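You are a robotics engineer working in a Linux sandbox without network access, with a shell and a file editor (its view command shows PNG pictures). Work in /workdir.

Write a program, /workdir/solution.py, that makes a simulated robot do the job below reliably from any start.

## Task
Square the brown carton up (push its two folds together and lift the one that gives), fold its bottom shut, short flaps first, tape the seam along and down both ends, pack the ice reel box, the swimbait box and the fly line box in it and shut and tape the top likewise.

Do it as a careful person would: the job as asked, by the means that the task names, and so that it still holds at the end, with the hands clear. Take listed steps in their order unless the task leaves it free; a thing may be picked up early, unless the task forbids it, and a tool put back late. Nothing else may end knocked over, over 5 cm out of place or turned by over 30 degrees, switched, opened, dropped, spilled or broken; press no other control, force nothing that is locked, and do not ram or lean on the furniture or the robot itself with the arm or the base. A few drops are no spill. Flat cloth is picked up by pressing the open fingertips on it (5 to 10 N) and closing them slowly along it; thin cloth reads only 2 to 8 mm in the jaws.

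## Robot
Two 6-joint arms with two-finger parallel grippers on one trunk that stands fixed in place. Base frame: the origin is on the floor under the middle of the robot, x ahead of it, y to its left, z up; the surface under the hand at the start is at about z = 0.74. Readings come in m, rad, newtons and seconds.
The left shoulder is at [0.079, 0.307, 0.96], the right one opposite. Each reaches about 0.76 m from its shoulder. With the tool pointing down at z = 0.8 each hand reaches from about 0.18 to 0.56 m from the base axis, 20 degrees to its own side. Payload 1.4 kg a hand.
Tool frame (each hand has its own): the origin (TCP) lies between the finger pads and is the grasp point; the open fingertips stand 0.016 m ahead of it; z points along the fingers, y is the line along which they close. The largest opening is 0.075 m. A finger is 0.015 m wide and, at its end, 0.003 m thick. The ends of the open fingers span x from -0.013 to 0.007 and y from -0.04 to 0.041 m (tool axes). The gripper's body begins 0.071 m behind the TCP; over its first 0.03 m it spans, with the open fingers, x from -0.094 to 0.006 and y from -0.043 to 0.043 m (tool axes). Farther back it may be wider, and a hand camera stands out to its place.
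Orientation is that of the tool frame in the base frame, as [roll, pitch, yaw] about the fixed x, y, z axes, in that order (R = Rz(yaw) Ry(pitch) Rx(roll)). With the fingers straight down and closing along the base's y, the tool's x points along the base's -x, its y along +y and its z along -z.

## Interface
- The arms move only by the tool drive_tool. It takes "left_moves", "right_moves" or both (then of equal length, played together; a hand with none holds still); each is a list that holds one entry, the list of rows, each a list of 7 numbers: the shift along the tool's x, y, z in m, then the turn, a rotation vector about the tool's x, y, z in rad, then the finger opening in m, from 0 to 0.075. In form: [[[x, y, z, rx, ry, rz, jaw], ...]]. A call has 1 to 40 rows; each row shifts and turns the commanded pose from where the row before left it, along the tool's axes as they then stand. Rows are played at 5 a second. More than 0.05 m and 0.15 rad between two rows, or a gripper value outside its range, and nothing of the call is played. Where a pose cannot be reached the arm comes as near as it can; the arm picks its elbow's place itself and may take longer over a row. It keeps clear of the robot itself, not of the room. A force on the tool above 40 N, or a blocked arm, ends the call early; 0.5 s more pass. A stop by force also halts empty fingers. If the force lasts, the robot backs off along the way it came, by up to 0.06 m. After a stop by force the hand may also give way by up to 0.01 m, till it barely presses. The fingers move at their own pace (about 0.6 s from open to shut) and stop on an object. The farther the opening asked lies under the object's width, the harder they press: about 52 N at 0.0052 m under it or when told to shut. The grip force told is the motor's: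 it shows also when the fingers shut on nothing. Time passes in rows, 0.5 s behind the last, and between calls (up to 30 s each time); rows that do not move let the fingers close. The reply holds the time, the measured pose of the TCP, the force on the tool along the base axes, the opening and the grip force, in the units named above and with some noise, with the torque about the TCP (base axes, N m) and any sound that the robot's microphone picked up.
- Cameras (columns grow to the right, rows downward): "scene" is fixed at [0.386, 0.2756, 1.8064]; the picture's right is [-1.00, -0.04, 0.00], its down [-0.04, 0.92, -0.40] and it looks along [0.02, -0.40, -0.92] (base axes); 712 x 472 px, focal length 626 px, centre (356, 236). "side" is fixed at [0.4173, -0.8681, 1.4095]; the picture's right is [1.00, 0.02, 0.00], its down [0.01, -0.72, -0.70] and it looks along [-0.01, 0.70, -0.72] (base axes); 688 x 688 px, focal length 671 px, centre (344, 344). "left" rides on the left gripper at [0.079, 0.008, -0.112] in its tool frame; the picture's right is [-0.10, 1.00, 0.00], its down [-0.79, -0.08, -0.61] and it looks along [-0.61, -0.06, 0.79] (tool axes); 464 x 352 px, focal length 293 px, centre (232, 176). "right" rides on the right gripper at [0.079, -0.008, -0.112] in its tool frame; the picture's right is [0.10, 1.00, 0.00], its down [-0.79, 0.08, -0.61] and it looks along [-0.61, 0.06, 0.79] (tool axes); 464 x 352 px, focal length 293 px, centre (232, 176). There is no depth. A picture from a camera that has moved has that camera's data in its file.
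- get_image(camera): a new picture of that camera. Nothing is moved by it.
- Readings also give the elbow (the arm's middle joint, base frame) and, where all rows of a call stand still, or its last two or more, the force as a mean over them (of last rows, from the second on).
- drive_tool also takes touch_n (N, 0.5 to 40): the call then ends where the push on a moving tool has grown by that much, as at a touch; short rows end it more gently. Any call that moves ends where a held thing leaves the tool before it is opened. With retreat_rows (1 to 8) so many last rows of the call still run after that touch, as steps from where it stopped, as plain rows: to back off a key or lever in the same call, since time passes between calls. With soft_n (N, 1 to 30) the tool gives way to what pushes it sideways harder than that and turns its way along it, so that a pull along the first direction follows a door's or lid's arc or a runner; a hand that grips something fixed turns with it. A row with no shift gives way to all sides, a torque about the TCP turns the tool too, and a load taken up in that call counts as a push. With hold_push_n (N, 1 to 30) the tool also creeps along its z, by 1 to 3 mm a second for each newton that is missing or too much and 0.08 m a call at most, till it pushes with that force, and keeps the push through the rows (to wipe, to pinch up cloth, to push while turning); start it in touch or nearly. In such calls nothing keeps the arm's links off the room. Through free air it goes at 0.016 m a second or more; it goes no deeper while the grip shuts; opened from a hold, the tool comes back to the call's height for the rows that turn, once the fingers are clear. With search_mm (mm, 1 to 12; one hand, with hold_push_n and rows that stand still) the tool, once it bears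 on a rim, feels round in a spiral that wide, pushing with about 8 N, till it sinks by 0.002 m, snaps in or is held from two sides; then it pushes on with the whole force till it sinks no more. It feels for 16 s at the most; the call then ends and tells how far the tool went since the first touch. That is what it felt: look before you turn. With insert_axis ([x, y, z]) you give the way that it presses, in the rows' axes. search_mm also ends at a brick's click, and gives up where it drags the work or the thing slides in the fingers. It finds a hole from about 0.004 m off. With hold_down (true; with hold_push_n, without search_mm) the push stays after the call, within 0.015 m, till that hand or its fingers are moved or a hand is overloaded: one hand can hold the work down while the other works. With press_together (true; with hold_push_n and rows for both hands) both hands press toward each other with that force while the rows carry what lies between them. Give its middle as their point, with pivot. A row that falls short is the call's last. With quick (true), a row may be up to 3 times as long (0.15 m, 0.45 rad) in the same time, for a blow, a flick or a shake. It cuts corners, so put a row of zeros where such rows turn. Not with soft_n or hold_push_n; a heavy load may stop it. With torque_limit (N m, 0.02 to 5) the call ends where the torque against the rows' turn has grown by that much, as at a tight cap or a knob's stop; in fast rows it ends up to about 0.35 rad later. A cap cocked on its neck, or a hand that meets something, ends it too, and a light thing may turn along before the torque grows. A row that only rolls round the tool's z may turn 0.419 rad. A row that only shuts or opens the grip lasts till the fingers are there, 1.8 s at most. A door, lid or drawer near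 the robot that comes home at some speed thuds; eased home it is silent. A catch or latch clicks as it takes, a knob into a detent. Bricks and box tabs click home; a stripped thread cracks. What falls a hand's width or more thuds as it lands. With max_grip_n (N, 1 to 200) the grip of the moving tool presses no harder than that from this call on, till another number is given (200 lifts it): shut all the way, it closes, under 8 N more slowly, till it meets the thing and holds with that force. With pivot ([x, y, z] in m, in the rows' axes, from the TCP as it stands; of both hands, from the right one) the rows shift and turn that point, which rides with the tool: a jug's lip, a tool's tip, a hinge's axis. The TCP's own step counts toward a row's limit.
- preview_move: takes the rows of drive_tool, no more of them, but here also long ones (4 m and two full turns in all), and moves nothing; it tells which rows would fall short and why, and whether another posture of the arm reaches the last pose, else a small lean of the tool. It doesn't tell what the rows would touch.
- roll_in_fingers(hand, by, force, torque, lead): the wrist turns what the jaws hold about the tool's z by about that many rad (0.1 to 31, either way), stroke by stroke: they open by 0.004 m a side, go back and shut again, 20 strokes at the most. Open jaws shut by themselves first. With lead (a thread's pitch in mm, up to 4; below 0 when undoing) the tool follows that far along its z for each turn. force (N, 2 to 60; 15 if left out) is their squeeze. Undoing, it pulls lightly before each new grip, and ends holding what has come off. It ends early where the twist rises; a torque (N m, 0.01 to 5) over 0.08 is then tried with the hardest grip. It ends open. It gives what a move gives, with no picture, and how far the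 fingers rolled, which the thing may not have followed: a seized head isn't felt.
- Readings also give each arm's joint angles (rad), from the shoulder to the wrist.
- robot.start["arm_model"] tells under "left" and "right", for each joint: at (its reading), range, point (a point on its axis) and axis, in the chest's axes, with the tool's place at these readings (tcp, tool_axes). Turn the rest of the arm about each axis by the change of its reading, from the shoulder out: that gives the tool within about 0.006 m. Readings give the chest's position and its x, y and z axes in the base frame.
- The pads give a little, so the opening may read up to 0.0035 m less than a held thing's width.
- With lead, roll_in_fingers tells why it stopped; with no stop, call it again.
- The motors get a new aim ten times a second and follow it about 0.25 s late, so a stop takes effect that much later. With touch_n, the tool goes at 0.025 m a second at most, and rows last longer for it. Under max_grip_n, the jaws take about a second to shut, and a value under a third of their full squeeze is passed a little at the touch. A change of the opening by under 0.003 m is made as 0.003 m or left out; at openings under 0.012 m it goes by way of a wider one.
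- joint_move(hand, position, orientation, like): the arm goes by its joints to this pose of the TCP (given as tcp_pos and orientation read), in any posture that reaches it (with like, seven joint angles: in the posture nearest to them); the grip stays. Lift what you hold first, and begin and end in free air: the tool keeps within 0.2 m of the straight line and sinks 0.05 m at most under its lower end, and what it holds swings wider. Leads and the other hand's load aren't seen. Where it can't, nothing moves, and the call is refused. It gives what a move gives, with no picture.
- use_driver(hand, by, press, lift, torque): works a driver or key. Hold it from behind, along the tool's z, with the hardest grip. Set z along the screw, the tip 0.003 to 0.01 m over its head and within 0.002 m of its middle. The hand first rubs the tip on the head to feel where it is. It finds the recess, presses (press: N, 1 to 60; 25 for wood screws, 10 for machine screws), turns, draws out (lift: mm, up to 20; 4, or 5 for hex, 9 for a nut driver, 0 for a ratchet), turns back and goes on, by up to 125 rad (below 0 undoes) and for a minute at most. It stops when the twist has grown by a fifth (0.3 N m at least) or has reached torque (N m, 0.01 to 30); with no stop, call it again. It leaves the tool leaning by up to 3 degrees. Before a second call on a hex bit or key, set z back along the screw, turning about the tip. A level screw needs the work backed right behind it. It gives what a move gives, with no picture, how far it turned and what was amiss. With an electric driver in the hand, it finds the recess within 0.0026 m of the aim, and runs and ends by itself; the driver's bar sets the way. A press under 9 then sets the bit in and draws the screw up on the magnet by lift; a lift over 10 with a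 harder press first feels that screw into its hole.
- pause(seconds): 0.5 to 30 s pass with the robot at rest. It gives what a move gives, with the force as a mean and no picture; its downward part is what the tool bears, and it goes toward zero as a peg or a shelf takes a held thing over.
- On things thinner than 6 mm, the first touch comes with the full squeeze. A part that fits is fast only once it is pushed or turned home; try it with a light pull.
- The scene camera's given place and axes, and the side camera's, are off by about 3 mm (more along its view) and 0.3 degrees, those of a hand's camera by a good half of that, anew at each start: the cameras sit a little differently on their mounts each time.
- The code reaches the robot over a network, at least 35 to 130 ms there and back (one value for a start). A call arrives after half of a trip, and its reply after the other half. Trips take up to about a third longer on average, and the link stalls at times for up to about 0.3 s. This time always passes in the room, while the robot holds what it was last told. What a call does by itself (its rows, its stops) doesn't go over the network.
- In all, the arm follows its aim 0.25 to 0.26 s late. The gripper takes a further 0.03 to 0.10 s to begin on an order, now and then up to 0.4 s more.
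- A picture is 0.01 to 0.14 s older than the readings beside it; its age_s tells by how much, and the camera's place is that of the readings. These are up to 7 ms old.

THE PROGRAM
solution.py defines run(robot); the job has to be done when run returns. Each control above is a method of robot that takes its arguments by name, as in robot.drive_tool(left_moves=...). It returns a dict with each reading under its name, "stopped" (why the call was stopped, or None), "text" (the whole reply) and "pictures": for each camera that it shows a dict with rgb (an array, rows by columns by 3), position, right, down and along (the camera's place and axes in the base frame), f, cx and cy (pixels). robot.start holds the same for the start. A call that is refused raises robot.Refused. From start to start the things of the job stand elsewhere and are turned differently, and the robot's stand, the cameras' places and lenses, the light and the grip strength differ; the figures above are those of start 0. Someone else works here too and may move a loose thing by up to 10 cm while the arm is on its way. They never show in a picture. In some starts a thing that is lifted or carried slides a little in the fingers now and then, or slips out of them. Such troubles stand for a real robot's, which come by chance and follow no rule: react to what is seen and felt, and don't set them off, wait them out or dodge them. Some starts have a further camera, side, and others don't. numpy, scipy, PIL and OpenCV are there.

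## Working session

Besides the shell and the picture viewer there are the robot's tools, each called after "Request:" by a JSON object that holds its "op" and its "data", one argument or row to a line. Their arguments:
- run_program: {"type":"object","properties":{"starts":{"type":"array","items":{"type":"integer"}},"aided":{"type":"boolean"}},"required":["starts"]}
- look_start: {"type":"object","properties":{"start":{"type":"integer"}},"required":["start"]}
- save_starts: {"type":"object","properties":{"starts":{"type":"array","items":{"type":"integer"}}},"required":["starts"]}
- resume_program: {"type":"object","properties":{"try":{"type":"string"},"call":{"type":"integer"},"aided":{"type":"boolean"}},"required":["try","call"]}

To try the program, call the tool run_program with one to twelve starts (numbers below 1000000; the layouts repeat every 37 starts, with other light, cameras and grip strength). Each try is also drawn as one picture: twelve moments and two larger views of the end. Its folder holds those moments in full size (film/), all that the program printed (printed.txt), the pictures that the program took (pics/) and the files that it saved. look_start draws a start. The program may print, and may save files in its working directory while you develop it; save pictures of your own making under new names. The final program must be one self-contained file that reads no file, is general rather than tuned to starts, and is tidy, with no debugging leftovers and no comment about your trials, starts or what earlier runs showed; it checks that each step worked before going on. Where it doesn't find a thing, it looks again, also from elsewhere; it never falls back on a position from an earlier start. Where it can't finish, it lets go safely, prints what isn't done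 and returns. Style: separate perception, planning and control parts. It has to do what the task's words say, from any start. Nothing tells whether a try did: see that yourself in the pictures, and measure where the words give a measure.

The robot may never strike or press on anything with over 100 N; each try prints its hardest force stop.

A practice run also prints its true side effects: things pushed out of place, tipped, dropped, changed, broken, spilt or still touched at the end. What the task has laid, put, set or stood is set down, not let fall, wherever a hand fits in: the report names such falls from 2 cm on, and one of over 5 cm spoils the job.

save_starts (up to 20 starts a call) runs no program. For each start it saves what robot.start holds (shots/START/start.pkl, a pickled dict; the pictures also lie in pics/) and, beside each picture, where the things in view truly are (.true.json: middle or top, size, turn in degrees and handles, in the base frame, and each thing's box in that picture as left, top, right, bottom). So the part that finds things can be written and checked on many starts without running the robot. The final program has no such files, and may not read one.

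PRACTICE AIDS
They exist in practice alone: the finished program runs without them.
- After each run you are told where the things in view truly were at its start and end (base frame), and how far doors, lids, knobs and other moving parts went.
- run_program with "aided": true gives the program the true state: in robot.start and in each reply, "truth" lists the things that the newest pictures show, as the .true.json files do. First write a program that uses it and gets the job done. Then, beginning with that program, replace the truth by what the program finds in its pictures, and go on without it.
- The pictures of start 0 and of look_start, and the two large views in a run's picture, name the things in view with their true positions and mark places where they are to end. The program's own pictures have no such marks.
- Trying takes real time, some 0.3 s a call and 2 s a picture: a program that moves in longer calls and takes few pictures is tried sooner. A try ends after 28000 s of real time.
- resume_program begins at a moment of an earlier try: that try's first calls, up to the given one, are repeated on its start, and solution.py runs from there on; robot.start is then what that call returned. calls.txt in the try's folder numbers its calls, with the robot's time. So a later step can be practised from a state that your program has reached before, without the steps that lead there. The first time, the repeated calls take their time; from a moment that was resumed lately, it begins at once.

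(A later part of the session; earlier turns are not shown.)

```bash
cd /workdir && wc -l src/* && cat dev/mk.sh && cat src/70_job.py
```

```text
   124 src/10_geometry.py
    91 src/20_arm.py
   200 src/22_shapes.py
   118 src/25_clearance.py
   204 src/30_vision.py
   320 src/32_finding.py
   151 src/40_scene.py
    80 src/42_plan_looks.py
   118 src/43_plan_flat.py
   186 src/44_plan_flaps.py
   112 src/45_plan_carry.py
   138 src/46_plan_items.py
    74 src/47_plan_gun.py
   124 src/48_plan_tape.py
    92 src/49_plan_places.py
   179 src/60_rig.py
   183 src/62_lookout.py
   472 src/70_job.py
  2966 total
#!/bin/bash
# mk.sh [KEY=value ...] : development build.  RESUME=runs/x/state_k.pkl STOP=n NO_SIDE=1 KEEP=1 EXTRA=file
cd /workdir; RESUME=; STOP=99; NO_SIDE=0; KEEP=0; EXTRA=; SPLIT=; for a in "$@"; do eval "$a"; done
{ cat src/*.py; echo "RESUME='/workdir/$RESUME';STOP_BEFORE=$STOP;NO_SIDE=$NO_SIDE;KEEP_VIEWS=$KEEP;SPLIT='$SPLIT'"; cat dev/wrap.py $EXTRA; } > solution.py; python3 -c "import ast;ast.parse(open('solution.py').read())"
# ----------------------------------------------------------------------------------------------
# Control: the job, step by step
# ----------------------------------------------------------------------------------------------

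class Job:
    def __init__(self, robot):
        self.scene = Scene()
        self.rig = Rig(robot, self.scene)
        self.lookout = Lookout(self.rig)
        self.squaring_place = self.squaring_worth = self.gun_home = self.taken_from = None
        self.gun_taken, self.taped, self.packed, self.setbacks = False, False, {}, 0

    def steps(self):
        return [("finding the things", self.survey),
                ("making room", self.make_room),
                ("laying the carton straight", self.lay_straight),
                ("squaring the carton up", self.square_up),
                ("standing the carton bottom up", self.stand_up),
                ("folding the bottom's short flaps", self.shut_shorts),
                ("folding the bottom's long flaps", self.shut_longs),
                ("taping the bottom", self.seal),
                ("turning the carton over", self.turn_over),
                *[("packing the " + name, functools.partial(self.pack, name)) for name in PACKING],
                ("folding the top's short flaps", self.shut_shorts),
                ("folding the top's long flaps", self.shut_longs),
                ("taping the top", self.seal),
                ("putting the tape gun back", self.return_gun)]

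    def achieve(self, done, act, attempts=4):
        """Act until a check is passed; after a mishap, back out and take stock before going on."""
        for attempt in range(attempts):
            try:
                if done():
                    return
                act()
            except Mishap as mishap:
                print("trying again:", mishap)
                self.setbacks += isinstance(mishap, NoWay)
                self.recover(closely=attempt > 0 or not isinstance(mishap, Moved))
        if not done():
            raise Stuck("too many attempts have failed")

    def do(self, step):
        self.setbacks = 0
        step()

    def clear_hands(self):
        """Back out of the work, lay down what is held and draw the arms back."""
        rig = self.rig
        for _ in range(3):
            with contextlib.suppress(Mishap):
                rig.withdraw()
                for hand, (name, _) in list(rig.held.items()):
                    if name == GUN:
                        self.lay_gun(self.taken_from)
                    else:
                        self.set_down(hand, self.taken_from)
                return rig.rest(*HANDS)

    def recover(self, closely):
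        self.clear_hands()
        views, fallen = self.lookout.views(), self.rig.fallen
        with contextlib.suppress(Mishap):
            self.lookout.relocate_carton(views, closely)
            for name in [GUN, *ITEMS]:
                if name in fallen and name in ITEMS and self.lookout.sees_inside("left", name):
                    self.note_packed(name)
                elif name in fallen:
                    self.lookout.find_anew(name, views)
                elif name in self.scene.things:
                    self.lookout.locate(name, views)

    def approach(self, name, goals, opening=None):
        """Bring hands to poses near a thing and look again. Gives the small shift that the new look asks for."""
        before = self.scene.things[name].frame
        for hand, goal in goals.items():
            self.rig.travel(hand, goal, opening[hand] if isinstance(opening, dict) else opening)
        now = self.lookout.locate(name, self.lookout.views(*goals)).frame
        distance, angle = gap(before, now)
        if distance > 0.015 or angle > 6 * DEG:
            raise Moved(f"the {name} is not where it was")
        return now @ inverse(before)

    def survey(self):
        self.lookout.survey()
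        self.gun_home = self.scene.things[GUN].frame

    # Boxes

    def take(self, name, hand, grip):
        rig, box = self.rig, self.scene.things[name]
        tool = self.approach(name, {hand: shifted(box.frame @ grip, HOVER * Z)}, OPEN) @ box.frame @ grip
        rig.follow({hand: [shifted(tool, 0.03 * Z), tool]}, 0.08)
        rig.set_fingers(hand, 0, force=12, rows=6)
        if abs(rig.gap(hand) - width_in(box, grip) + 0.002) > 0.006:
            rig.set_fingers(hand, OPEN)
            raise Mishap(f"the grip has missed the {name}")
        self.taken_from = rig.hold(hand, name, grip, tool)
        rig.follow({hand: [shifted(tool, 0.025 * Z)]}, 0.08)

    def transfer(self, name, goals):
        try:
            hand, grip, goal = plan_transfer(self.scene, name, goals)
        except Mishap:
            return self.pull(name)
        self.take(name, hand, grip)
        self.set_down(hand, goal)

    def set_down(self, hand, goal):
        rig, (name, grip) = self.rig, self.rig.held[hand]
        rig.travel(hand, shifted(goal @ grip, 0.025 * Z))
        rig.follow({hand: [shifted(goal @ grip, -0.001 * Z)]}, 0.05)
        rig.release(hand)
        rig.set_fingers(hand, OPEN)
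        self.scene.put(at(self.scene.things[name], goal))
        rig.follow({hand: [shifted(goal @ grip, HOVER * Z)]})
        self.lookout.locate(name, self.lookout.views(hand))

    def pull(self, name):
        stroke = plan_pull(self.scene, name)
        stroke = stroke.moved(self.approach(name, {stroke.hand: stroke.tools[0]}, 0))
        self.rig.play(stroke, speed=0.06)
        box = self.scene.things[name]
        self.scene.put(at(box, shifted(box.frame, stroke.tools[-1, :3, 3] - stroke.tools[0, :3, 3])))
        self.lookout.inspect(name, [stroke.hand])

    def make_room(self):
        self.squaring_place, self.squaring_worth = plan_squaring_place(self.scene.without(*ITEMS))
        self.clear_way(0.012)

    def clear_way(self, leeway=0.025):
        """Set aside any box that lies where the carton is to go; someone may have moved one there."""
        scene, views = self.scene, self.lookout.views()
        for name in [GUN, *ITEMS]:
            self.lookout.locate(name, views)
        needed = [WORK_AREA, Block(packing_places(scene.without(*ITEMS))[0], (0.26, 0.19, 0.3))]
        if scene.carton.is_flat():
            sweep = between(scene.carton.place() @ FLAT_MIDDLE, self.squaring_place @ FLAT_MIDDLE, np.linspace(0, 1, 6))
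            needed += [Block(frame, np.add(FLAT_SIZE, 0.04)) for frame in sweep]

        def is_clear(name):
            box = scene.things[name]
            return min(block.distance(apply(box.frame, box.solids[0].rim(0, 0.02))).min() for block in needed) > -leeway

        for name in sorted(ITEMS, key=lambda name: -scene.things[name].frame[1, 3]):
            self.achieve(lambda: is_clear(name), lambda: self.transfer(name, some(parking_spots(scene, name, needed), "for the " + name)))

    # The flat carton

    def lay_straight(self):
        def lies_straight():
            place, enough = self.scene.carton.place(), min(0.15, 0.7 * self.squaring_worth)
            distance, angle = gap(place, self.squaring_place)
            return (distance < 0.012 and angle < 3 * DEG or squaring_worths(self.scene, place[None])[0] > enough
                    and stand_up_worth(self.scene, place) > enough)

        self.achieve(lies_straight, lambda: self.slide(lying(self.squaring_place, FLAT)), attempts=7)

    def slide(self, goal):
        strokes, reached = plan_slide(self.scene, goal)
        shift = self.approach(CARTON, {stroke.hand: stroke.tools[0] for stroke in strokes}, 0)
        self.rig.play(*[stroke.moved(shift) for stroke in strokes], speed=0.06)
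        self.scene.put(at(self.scene.carton, shift @ reached))
        self.lookout.locate(CARTON, self.lookout.views(*HANDS))

    def square_up(self):
        self.clear_way()
        self.achieve(lambda: abs(self.scene.carton.lean) < 12 * DEG, self.square)

    def square(self):
        rig, carton = self.rig, self.scene.carton
        squaring = Squaring(carton.place(), carton.lean + SHUT)
        self.approach(CARTON, squaring.beside(0.035), {"left": 0, "right": OPEN})
        squaring.place = self.scene.carton.place()
        rig.follow({hand: [squaring.beside(0.015)[hand], tool] for hand, tool in squaring.beside(-0.006).items()}, 0.05)
        squaring.levels = {hand: np.clip(apply(rig.at(hand), point)[2] - TABLE, -0.006, 0.004)
                           for hand, point in (("left", TIP), ("right", PAD_EDGE))}
        rig.play(*squaring.lift(), speed=0.05)
        rig.follow({"right": [squaring.steady()]}, 0.04)
        rig.follow({"left": [squaring.prop(0.014, 0.01), squaring.prop(0.09, 0.12)]})
        rig.follow({"right": squaring.overbend()}, 0.04)
        rig.pause(8)
        rig.follow({"right": squaring.release()}, 0.06)
        self.scene.put(Carton(-5 * DEG, frame=lying(squaring.place, 85 * DEG)))
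        self.lookout.inspect(CARTON, HANDS)

    # Moving the carton

    def stand_up(self):
        self.clear_way()
        self.achieve(lambda: self.scene.carton.stands(), self.tip_up, attempts=6)

    def tip_up(self):
        if planned_worth(plan_stand_up, self.scene) < 2 * LEAST:
            self.squeeze_carry(lying_places(self.scene)[:12])
        self.pinch_carry(*plan_stand_up(self.scene)[1:])

    def clasp(self, clasp, shift):
        self.rig.follow({clasp.hand: shift @ clasp.tools}, 0.06)
        self.rig.set_fingers(clasp.hand, clasp.shut, clasp.force, rows=5)
        if self.rig.gap(clasp.hand) < BOARD / 3:
            raise Mishap("the grip has missed the flap")

    def unclasp(self, clasp):
        self.rig.set_fingers(clasp.hand, min(max(clasp.opening, self.rig.gap(clasp.hand) + 0.02), OPEN), rows=3)

    def pinch_carry(self, hand, grip, hover, way):
        rig, carton = self.rig, self.scene.carton
        rig.make_way(hand, way @ grip)
        clasp = Clasp(hand, [carton.frame @ hover, carton.frame @ grip])
        self.clasp(clasp, self.approach(CARTON, {hand: clasp.tools[0]}, clasp.opening))
        rig.follow({hand: way[:-1] @ grip}, 0.08, 0.45)
        rig.follow({hand: way[-1:] @ grip}, 0.04)
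        self.unclasp(clasp)
        self.scene.put(at(carton, way[-1]))
        rig.follow({hand: [way[-1] @ hover]})
        self.lookout.inspect(CARTON)

    def bring_to(self, places, distance=0.018, angle=6 * DEG):
        """Slide the standing carton to one of the first of these poses: by a free flap, or else by two walls.

        Where the arms have found no way at these, it goes closely to one of the others in turn.
        """
        if self.setbacks:
            places, distance, angle = places[[17 * (self.setbacks - 1) % len(places)]], 0.01, 4 * DEG
        scene, goals = self.scene, self.scene.carton.resting(places[:12])

        def is_there():
            scene.put(scene.carton.like(goals[0]))
            distances, angles = gap(scene.carton.frame, goals)
            return np.any((distances < distance) & (angles < angle))

        def slide():
            try:
                plan = plan_pinch(scene, goals)[1:]
            except Mishap:
                return self.slide(goals[0])
            self.pinch_carry(*plan)

        with contextlib.suppress(Stuck):
            self.achieve(is_there, slide, attempts=3)

    def turn_over(self):
        self.clear_way()
        self.scene.put(self.scene.carton.other_end())
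        self.taped = False
        self.achieve(lambda: self.scene.carton.stands(), self.roll, attempts=6)

    def roll(self):
        self.bring_to(rolling_places(self.scene), 0.025, 8 * DEG)
        self.squeeze_carry(rolling_places(self.scene, 1)[:80:4])

    def squeeze_carry(self, goals):
        scene = self.scene
        _, strokes, goal = plan_squeeze(scene, goals)
        shift = self.approach(CARTON, {stroke.hand: stroke.tools[0] for stroke in strokes}, OPEN)
        self.rig.play(*[stroke.moved(shift) for stroke in strokes], speed=0.05, spin=0.3)
        unmoved = scene.carton
        scene.put(at(unmoved, shift @ goal))
        self.lookout.inspect(CARTON, HANDS, unmoved)

    # Flaps

    def shut_shorts(self):
        def is_square():
            return abs(self.scene.carton.lean) < 4 * DEG + 0.2 * self.scene.carton.upper[:2].max()

        self.achieve(is_square, self.tuck)
        for index in SHORTS:
            self.achieve(lambda: self.scene.carton.upper[index] > FOLDED, lambda: self.fold(index))
            self.achieve(lambda: self.scene.carton.upper[index] > 82 * DEG, lambda: self.crease(index))

    def shut_longs(self):
        for index in LONGS:
            self.achieve(lambda: self.scene.carton.upper[index] > 35 * DEG, lambda: self.fold(index))

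    def tuck(self):
        self.bring_to(taping_places(self.scene))
        rig, (clasps, ways) = self.rig, plan_tuck(self.scene)
        shift = self.approach(CARTON, {clasp.hand: clasp.tools[0] for clasp in clasps}, PINCH_OPENING)
        for clasp in clasps:
            self.clasp(clasp, shift)
        rig.follow({hand: shift @ way[:-3] for hand, way in ways.items()}, 0.04, 0.3)
        rig.pause(4)
        rig.follow({hand: shift @ way[-3:-1] for hand, way in ways.items()}, 0.04, 0.3)
        for clasp in clasps:
            self.unclasp(clasp)
        rig.follow({hand: shift @ way[-1:] for hand, way in ways.items()}, 0.06)
        self.scene.put(self.scene.carton.changed(lean=0.3 * self.scene.carton.lean))
        self.lookout.inspect_flaps(clasps[0].hand, [0], SPRINGS_TO * TUCK)

    def fold(self, index):
        self.bring_to(taping_places(self.scene))
        rig, fold = self.rig, plan_fold(self.scene, index)
        shift = self.approach(CARTON, fold.comes, 0)
        rig.play(*[stroke.moved(shift) for stroke in fold.strokes], speed=0.04, spin=0.4)
        rig.pause(4)
        back = int(SPRINGS_TO * len(fold.strokes[0].tools))
        rig.follow({stroke.hand: shift @ [*stroke.tools[:back - 1:-1], fold.leaves[stroke.hand]] for stroke in fold.strokes}, 0.06)
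        self.lookout.inspect_flaps(fold.strokes[0].hand, [index], SPRINGS_TO * BENDS[index])

    def crease(self, index):
        """Folded card springs back, so a short flap is pinched far down against its wall for a while."""
        self.bring_to(taping_places(self.scene))
        clasp = plan_straddle(self.scene, index)
        shift = self.approach(CARTON, {clasp.hand: clasp.tools[0]}, clasp.opening)
        self.clasp(clasp, shift)
        self.rig.pause(9)
        self.unclasp(clasp)
        self.rig.follow({clasp.hand: shift @ clasp.tools[::-1]}, 0.08)
        self.lookout.inspect_flaps(clasp.hand, [index], SHUT)

    # The tape gun

    def take_gun(self, grip):
        rig, gun = self.rig, self.scene.things[GUN]
        tool = self.approach(GUN, {"right": shifted(gun.frame @ grip, GUN_HOVER * Z)}, GUN_OPENING) @ gun.frame @ grip
        rig.follow({"right": [shifted(tool, 0.03 * Z), tool]}, 0.08, still=1)
        rig.set_fingers("right", 0, rows=5)
        if abs(rig.gap("right") - width_in(gun, grip)) > 0.004:
            rig.set_fingers("right", GUN_OPENING)
            raise Mishap("the grip has missed the " + GUN)
        self.taken_from = rig.hold("right", GUN, grip, tool)
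        if not self.gun_taken:
            self.gun_home, self.gun_taken = self.taken_from, True
        rig.follow({"right": [tool, shifted(tool, 0.03 * Z)]}, 0.06)

    def lay_gun(self, goal):
        rig, tool = self.rig, goal @ self.rig.held["right"][1]
        rig.travel("right", shifted(tool, 0.03 * Z))
        rig.follow({"right": [tool]}, 0.04)
        rig.release("right")
        rig.follow({"right": [tool]}, 0.04)
        rig.set_fingers("right", GUN_OPENING)
        self.scene.put(at(self.scene.things[GUN], goal))
        rig.follow({"right": [shifted(tool, GUN_HOVER * Z)]})
        if goal[2, 2] > 0.99:
            self.lookout.locate(GUN, self.lookout.views("right"))

    def shift_gun(self, goals):
        """Lay the gun down at one of these poses; one that has fallen over is righted first."""
        fallen_over = quarters_over(self.scene.things[GUN].frame) != 0
        grip, goal = plan_gun_shift(self.scene, righting_poses(self.scene) if fallen_over else goals)
        self.take_gun(grip)
        self.lay_gun(goal)
        if fallen_over:
            self.rig.rest("right")
            self.lookout.find_anew(GUN, [self.lookout.look_over("right", *goal[:2, 3])] + self.lookout.views())

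    def fetch_gun(self, grip):
        """The grip for taping is mostly out of reach, so the gun is first laid down turned."""
        scene = self.scene
        self.achieve(lambda: gun_worth(scene, scene.things[GUN].frame, grip)[0] > 2 * LEAST,
                     lambda: self.shift_gun(gun_stands(scene, self.gun_home, grip)), attempts=7)
        self.take_gun(grip)

    def return_gun(self):
        def is_home():
            distance, angle = gap(self.scene.things[GUN].frame, self.gun_home)
            return distance < 0.03 and angle < 18 * DEG and GUN not in self.rig.fallen

        self.achieve(is_home, lambda: self.shift_gun(gun_spots(self.scene, around(self.gun_home, 0.016, 12 * DEG), 0.003)[::5]),
                     attempts=7)
        self.rig.rest(*HANDS)

    # Taping

    def seal(self):
        self.achieve(lambda: self.taped, self.tape, attempts=5)

    def tape(self):
        self.shut_longs()
        self.bring_to(taping_places(self.scene))
        rig, taping = self.rig, Taping(self.scene)
        self.fetch_gun(taping.grip)
        rig.travel("right", shifted(taping.stroke("start").tools[0], 0.04 * Z))
        taping = Taping(self.scene, [self.lookout.inspect_load("right", from_aside=True)])
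        rig.follow({"right": taping.stroke("start").tools[:1]}, 0.06)
        self.begin_strip(taping)
        self.end_strip(taping)
        self.taped = True
        self.lay_gun(self.taken_from)
        self.taped = self.lookout.inspect_tape()

    def roll_on(self, *strokes, **manner):
        """Lay tape, which must be heard to come off the roll before anything is heard to part."""
        self.rig.heard.clear()
        self.rig.play(*strokes, **manner)
        sounds = [sound for sound in self.rig.heard if sound in ("rip", "snap")]
        if sounds[:1] != ["rip"]:
            raise Mishap("the tape has parted" if sounds else "the tape has not taken hold")

    def begin_strip(self, taping):
        """The left hand shuts the long flaps and holds them till the tape is up one end and over the corner."""
        rig = self.rig
        self.approach(CARTON, {"left": taping.pressed(0, [OVER_FLAPS], [0]).tools[0]}, OPEN)
        for opening, height, push in ((OPEN, 0.04, 0), (0.06, 0.028, 5), (0.04, 0.013, 10), (HOLD_OPENING, 0, HOLD_PUSHES[0])):
            rig.openings["left"] = opening
            rig.play(taping.pressed(0, [height], [push]), speed=0.04, still=1)
        if taping.left_over_top(0, rig.at("left")) > 0.01:
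            raise Mishap("the long flaps do not shut")
        self.scene.put(self.scene.carton.folded(range(4), SHUT))
        if self.lookout.read_flaps(self.lookout.views("left"), LONGS) < 60 * DEG:
            raise Mishap("a long flap has slipped past the fingers")
        leaving = taping.pressed(0, [0, OVER_FLAPS], [0, 0])
        self.roll_on(taping.stroke("start"), speed=0.035, still=2)
        self.lookout.glance(CARTON, self.lookout.views("left"))
        self.roll_on(taping.stroke("corner"), speed=0.035)
        rig.play(leaving, speed=0.08)
        self.lookout.glance(CARTON, self.lookout.views("left"))
        rig.rest("left")

    def end_strip(self, taping):
        rig = self.rig
        self.roll_on(taping.stroke("seam"), speed=0.04)
        rig.travel("left", taping.pressed(1, [OVER_TOP], [0]).tools[0], HOLD_OPENING)
        self.lookout.glance(CARTON, self.lookout.views("left"))
        rig.play(taping.pressed(1, [0, 0], [0, HOLD_PUSHES[1]]), speed=0.05)
        self.roll_on(*taping.backed("end"), speed=0.03)
        rig.play(*taping.backed("cut"), speed=0.03, spin=0.25)
        rig.play(taping.pressed(1, [0, OVER_TOP], [0, 0]), speed=0.08)
        rig.rest("left")

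    # Packing

    def pack(self, name):
        self.achieve(lambda: name in self.packed, lambda: self.put_in(name), attempts=6)

    def put_in(self, name):
        rig, scene = self.rig, self.scene
        self.bring_to(packing_places(scene), 0.025, 10 * DEG)
        level = FLOOR + (max(self.packed.values()) if len(self.packed) == 2 else 0)
        try:
            _, hand, grip, way = plan_packing(scene, name, level)
        except Mishap:
            return self.transfer(name, some(packing_stands(scene, name, level), f"from which to pack the {name}"))
        self.take(name, hand, grip)
        self.approach(CARTON, {hand: way[0] @ grip})
        grip = self.lookout.inspect_load(hand)
        tools = plan_packing(scene, name, level, (hand, grip))[3] @ grip
        rig.travel(hand, tools[0])
        try:
            rig.follow({hand: tools[1:3]}, 0.06)
            if rig.follow({hand: tools[3:]}, 0.03, touch_n=10) and rig.at(hand)[2, 3] > tools[-1, 2, 3] + 0.008:
                raise Mishap("the hand has caught on the carton")
            rig.release(hand)
            rig.set_fingers(hand, rig.gap(hand) + 0.008)
        finally:
            rig.follow({hand: [tool for tool in tools[::-1] if tool[2, 3] > rig.at(hand)[2, 3]] or tools[:1]}, 0.08)
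        if not self.lookout.sees_inside(hand, name):
            rig.fallen.add(name)
            raise Mishap(f"the {name} is not in the carton")
        self.note_packed(name)

    def note_packed(self, name):
        box = self.scene.things.pop(name)
        self.rig.fallen.discard(name)
        self.packed[name] = 2 * box.solids[0].half[np.abs(box.frame[2, :3]).argmax()]


def run(robot):
    job = Job(robot)
    steps = job.steps()
    for index, (_, step) in enumerate(steps):
        try:
            job.do(step)
        except (Stuck, Mishap) as trouble:
            print(f"Giving up: {trouble}. Not done:", ", ".join(name for name, _ in steps[index:]) + ".")
            with contextlib.suppress(Stuck):
                job.clear_hands()
            return
    print("The carton is packed and taped shut.")
```

```bash
cd /workdir && cat src/47_plan_gun.py src/46_plan_items.py
```

```text
# ----------------------------------------------------------------------------------------------
# Planning: taking the tape gun up and laying it down. It is the right hand's tool
# ----------------------------------------------------------------------------------------------

GUN_OPENING, GUN_HOVER = 0.055, 0.06


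def gun_grip(camera, along, rake):
    """Tool poses in the gun's frame that take the handle from the hub's side; camera is 1 where that is at the nose."""
    camera, along = np.asarray(camera)[..., None], np.asarray(along)[..., None]
    return pose(along * X + HANDLE[1] * Y - 0.008 * Z, tool_axes(swung(-Z, X, rake), camera * swung(X, Z, rake)))


def gun_grips(gun):
    """All grips on the handle from above that keep off the roll, and how much speaks against each."""
    camera, along, rake = grid(vec(-1, 1), vec(-0.115, -0.09, -0.075, -0.045), np.arange(-40, 41, 10) * DEG)
    grips = turned(gun_grip(camera, along, rake), -quarters_over(gun.frame) * SHUT * X, HANDLE)
    hand = np.vstack([both_fingers(GUN_OPENING), PALM_BALLS])
    keep = clearance(moved_balls(grips, hand), gun.solids) > 0.002
    return grips[keep], (np.abs(along + 0.045) + 0.05 * np.abs(rake))[keep]


def quarters_over(frame):
    """By how many quarter turns about its handle a gun has rolled from lying hub up."""
    return round(np.arctan2(frame[2, 1], frame[2, 2]) / SHUT)


def gun_worth(scene, frames, grips):
    """The worth of taking or leaving the gun at these poses with these grips."""
    tools = (frames @ grips).reshape(-1, 4, 4)
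    score = worth("right", [tools, shifted(tools, GUN_HOVER * Z)], GUN_OPENING, scene.blocks(GUN))
    return np.where(clearance(arm_balls("right", tools, GUN_OPENING), [TABLE_BLOCK]) > -0.001, score, 0)


def gun_spots(scene, frames, room):
    """Those poses at which the gun lies on the table and clear of other things."""
    balls = moved_balls(frames, scene.things[GUN].load(pose()))
    free = clearance(balls, scene.blocks(GUN) + TRUNK) > room
    return frames[free & (scene.inland(apply(frames, [ROLL, ROLLER])).min(axis=1) > 0.01)]


def gun_stands(scene, home, grip):
    """Poses beside the work from which the gun can be taken with this grip, the best first."""
    spots = spots_in((0.27, 0.56), (-0.62, -0.39), 0.025)
    frames = gun_spots(scene, scattered(home, spots, np.arange(0, 101, 12) * DEG), 0.03)
    distance, angle = gap(frames, home)
    score = gun_worth(scene, frames, grip)
    rating = np.minimum(score, 0.22) - 0.3 * distance - 0.03 * angle - np.maximum(frames[:, 1, 3] + 0.46, 0)
    order = np.argsort(-rating)
    return some(frames[order[score[order] > 2 * LEAST][:60]], "to lay the " + GUN)


def righting_poses(scene):
    """Poses in which a gun that has fallen on its edge or hub tips a quarter turn toward lying hub up, when let go."""
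    gun = scene.things[GUN]
    over = quarters_over(gun.frame)
    attitudes = [rot(np.sign(over) * 20 * DEG * X)] if abs(over) == 1 else [
        rot(sense * 10 * DEG * X) @ axes for sense, axes in zip((-1, 1), GUN_ON_EDGE)]
    spots = spots_in((0.3, 0.58), (-0.6, -0.3), 0.04)
    frames = np.concatenate([scattered(gun.resting(pose(axes=axes)), spots, np.arange(0, 360, 30) * DEG) for axes in attitudes])
    frames = gun_spots(scene, frames, 0.04)
    return frames[np.argsort(-scene.inland(frames[:, :3, 3]))]


def plan_gun_shift(scene, goals):
    """A grip with which the gun can be taken where it is and laid down at one of the goals; and that goal."""
    grips, costs = gun_grips(scene.things[GUN])
    score = np.minimum(gun_worth(scene, scene.things[GUN].frame, grips),
                       gun_worth(scene, goals[:, None], grips).reshape(len(goals), len(grips)))
    rating = 1 + np.minimum(score, 0.2) - costs - np.linspace(0, 0.07, len(goals))[:, None]
    goal, grip = best(np.append(np.where(score > LEAST, rating, 0), np.zeros((1, len(grips))), axis=0), "move the " + GUN)
    return grips[grip], goals[goal]


# ----------------------------------------------------------------------------------------------
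# Planning: picking boxes up, setting them aside and packing them
# ----------------------------------------------------------------------------------------------

HOVER = 0.055
FLOOR, SNUG = -0.045, 0.07
HANDY = vec(0.38, 0.26, TABLE)
WORK_AREA = Block(pose((0.36, -0.18, TABLE)), (0.44, 0.66, 0.2))
# The ends of the carton stay free, so that the short flaps can be creased deep into it.
PACKING = {"ice reel box": upright(0.031 * Y, 0), "fly line box": upright(-0.032 * Y, 0), "swimbait box": upright(0 * Y, SHUT)}


def width_in(box, grip):
    return 2 * np.abs(grip[:3, 1]) @ box.solids[0].half


def box_grips(box):
    """Tool poses in a box's frame that take it by two upright faces, and how much speaks against each."""
    half, up = box.solids[0].half, np.rint(box.frame[2, :3])
    tilt, camera, along = grid(np.arange(-60, 61, 5) * DEG, vec(-1, 1), vec(-0.6, -0.3, 0, 0.3, 0.6))
    grips, costs = [], []
    for closing in np.eye(3):
        if closing @ up == 0 and closing @ half < 0.03:
            length = cross(up, closing)
            axes = tool_axes(swung(-up, length, tilt), camera[:, None] * swung(length, up, tilt))
            spots = along[:, None] * length * half + (np.abs(up) @ half - 0.023) * up
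            grips.append(placed(TIP, axes, spots))
            costs.append(0.12 * np.abs(along) + 0.03 * np.abs(tilt))
    return np.concatenate(grips), np.concatenate(costs)


def picks(scene, name, hand):
    """The grips with which a hand can take a box where it lies, and their worth."""
    box = scene.things[name]
    grips, costs = box_grips(box)
    tools = box.frame @ grips
    score = worth(hand, [tools, shifted(tools, HOVER * Z)], OPEN, scene.blocks(name), slack=0.004)
    palms = arm_balls(hand, tools, OPEN)[:, PALM]
    score = np.minimum(score, PER_METRE * clearance(palms, [TABLE_BLOCK] + box.blocks()))
    keep = (score > LEAST) & (clearance(arm_balls(hand, tools, OPEN), [TABLE_BLOCK]) > 0.002)
    return grips[keep], score[keep], costs[keep]


def parking_spots(scene, name, keep_free, count=72):
    """Poses for a box in easy reach of the left hand, away from other things and from some blocks."""
    box = scene.things[name]
    frames = scattered(box.frame, spots_in((0.24, 0.56), (0.1, 0.45), 0.025), np.arange(0, 360, 30) * DEG)
    rim = apply(frames, box.solids[0].rim(0, 0.03))
    points = with_radii(rim, np.zeros(rim.shape[1]))
    room = np.min([clearance(points, scene.blocks(name)) - 0.03, clearance(points, keep_free),
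                   scene.inland(rim).min(axis=1) - 0.015], axis=0)
    reach = np.linalg.norm(frames[:, :2, 3] - ARM_BASE["left"][:2], axis=1)
    score = 2 * np.minimum(room, 0.02) - np.maximum(np.abs(reach - 0.33) - 0.07, 0) - 0.15 * gap(frames, box.frame)[0]
    order = np.argsort(-score)
    return frames[order[room[order] > min(0, max(room.max() - 0.005, -0.01))][:count]]


def plan_transfer(scene, name, goals):
    """A hand, its grip on a box and one of the goals, for a move across the table."""
    plans = []
    for hand in HANDS:
        grips, first, costs = picks(scene, name, hand)
        for rank, goal in enumerate(goals if len(grips) else ()):
            tools = goal @ grips
            score = worth(hand, [tools, shifted(tools, HOVER * Z)], OPEN, scene.blocks(name), score=first)
            rating = np.where(score > LEAST, 1 + np.minimum(score, 0.25) - costs - 0.0005 * rank, 0)
            plans.append((rating.max(), hand, grips[rating.argmax()], goal))
    return plans[best(vec(0, *[plan[0] for plan in plans]), "move the " + name) - 1][1:]


def plan_pull(scene, name):
    """A stroke that presses on a box which is out of a good grip's reach, and draws it toward where it is handy."""
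    box = scene.things[name]
    top = box.frame[:3, 3] * (1, 1, 2) - TABLE * Z
    length, turn = grid(vec(0.05, 0.08, 0.12), np.arange(0, 360, 15) * DEG)
    ways = length[:, None] * swung(X, Y, turn)
    swept = np.concatenate([apply(shifted(box.frame, share * ways), box.solids[0].rim(0, 0.03)) for share in (0.3, 0.6, 1)], axis=1)
    room = np.minimum(clearance(with_radii(swept, np.zeros(swept.shape[1])), scene.blocks(name)), scene.inland(swept).min(axis=1))
    spots = top + np.linspace(0, 1, 4)[:, None] * ways[np.argmax(10 * np.minimum(room, 0.015) - np.linalg.norm(top + ways - HANDY, axis=1))]
    hand = max(HANDS, key=lambda h: SIDE[h] * (top[1] + 0.12))
    axes = attitudes(range(0, 61, 10), 20)
    tools = [placed(TIP, axes, spot) for spot in (spots[0] + 0.03 * Z, spots[0], spots[-1])]
    score = worth(hand, tools, 0, scene.blocks(name) + [TABLE_BLOCK]) - 0.5 * np.maximum(np.abs(axes[:, 2, 0]) - 0.45, 0)
    return pressed_along(hand, axes[best(score, "reach the " + name)], spots, 4)


def backed(board, depth):
    """A board made thicker on its outer face, so that it cannot pass between the balls that stand for a hand."""
    return Block(board.frame @ pose(depth / 2 * Z), 2 * board.half + depth * Z)


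def packing_ways(carton, box, level):
    """Ways for a box from over the carton down to its place, by moment and candidate, and how much speaks against each.

    The hand fills the carton nearly from end to end, so the box may lean, dip and shift a little to suit it.
    """
    spot = PACKING[box.name]
    lean, half_turn, dip, shift = grid(np.sign(spot[1, 3]) * vec(8, 12, 16)[:3 if spot[1, 3] else 1] * DEG, vec(0, np.pi),
                                       np.linspace(-10, 10, 9) * DEG, np.linspace(-0.008, 0.008, 5))
    up = np.rint(box.frame[2, :3])
    length = Y if up[0] else X
    axes = (rot(lean[:, None] * X) @ spot[:3, :3] @ rot(dip[:, None] * Y) @ rot(half_turn[:, None] * Z)
            @ np.array([length, cross(up, length), up]))
    heights = level - (axes[:, 2] @ box.corners().T).min(axis=1)
    goals = pose(apply(spot, shift[:, None] * X) + heights[:, None] * Z, axes)
    over = (crease(Y)[2] + FLAP + 0.015 - level) * Z - 0.5 * spot[1, 3] * Y
    ways = np.array([shifted(goals, rise) for rise in (over, over / 2 + 0.0275 * Z, 0.055 * Z, 0.025 * Z, 0 * Z)])
    return carton.frame @ ways, 0.1 * np.abs(lean) + 0.25 * np.abs(dip) + 2 * np.abs(shift)


def plan_packing(scene, name, level, held=None):
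    """The worth, the hand, its grip on a box, and the box's way down to a level in the carton.

    Held is the hand and the grip, if the box has been taken already.
    """
    carton, box, plans = scene.carton, scene.things[name], []
    blocks = scene.blocks(CARTON, *ITEMS) + [backed(board, 0.02) for board in carton.blocks()]
    ways, against = packing_ways(carton, box, level)
    for hand in held[:1] if held else HANDS:
        grips, first, costs = (held[1][None], vec(AMPLE), vec(0)) if held else picks(scene, name, hand)
        way, grip = np.nonzero(np.abs((ways[-1, :, None] @ grips)[..., 2, 0]) < 0.25)
        if len(way):
            tools = ways[::-1, way] @ grips[grip]
            score = worth(hand, tools, width_in(box, grips[0]) + 0.006, blocks, slack=0.005 if held else 0.001)
            rating = 2 * np.minimum(score, 0.2) + 0.2 * np.minimum(first[grip], 0.2) - 0.2 * costs[grip] - against[way]
            k = np.argmax(rating + (score > (LEAST if held else SNUG)))
            plans.append((score[k] * (held is not None or score[k] > SNUG), hand, grips[grip[k]], ways[:, way[k]]))
    return plans[best(vec(0, *[plan[0] for plan in plans]), "pack the " + name) - 1]


def packing_stands(scene, name, level):
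    """Poses on the table from which a box can be packed, for one that cannot be from where it lies."""
    box = scene.things[name]
    spots = (spot for spot in parking_spots(scene, name, [scene.carton.hull()], 240)[::5]
             if planned_worth(plan_packing, scene.having(at(box, spot)), name, level))
    return list(itertools.islice(spots, 8))
```

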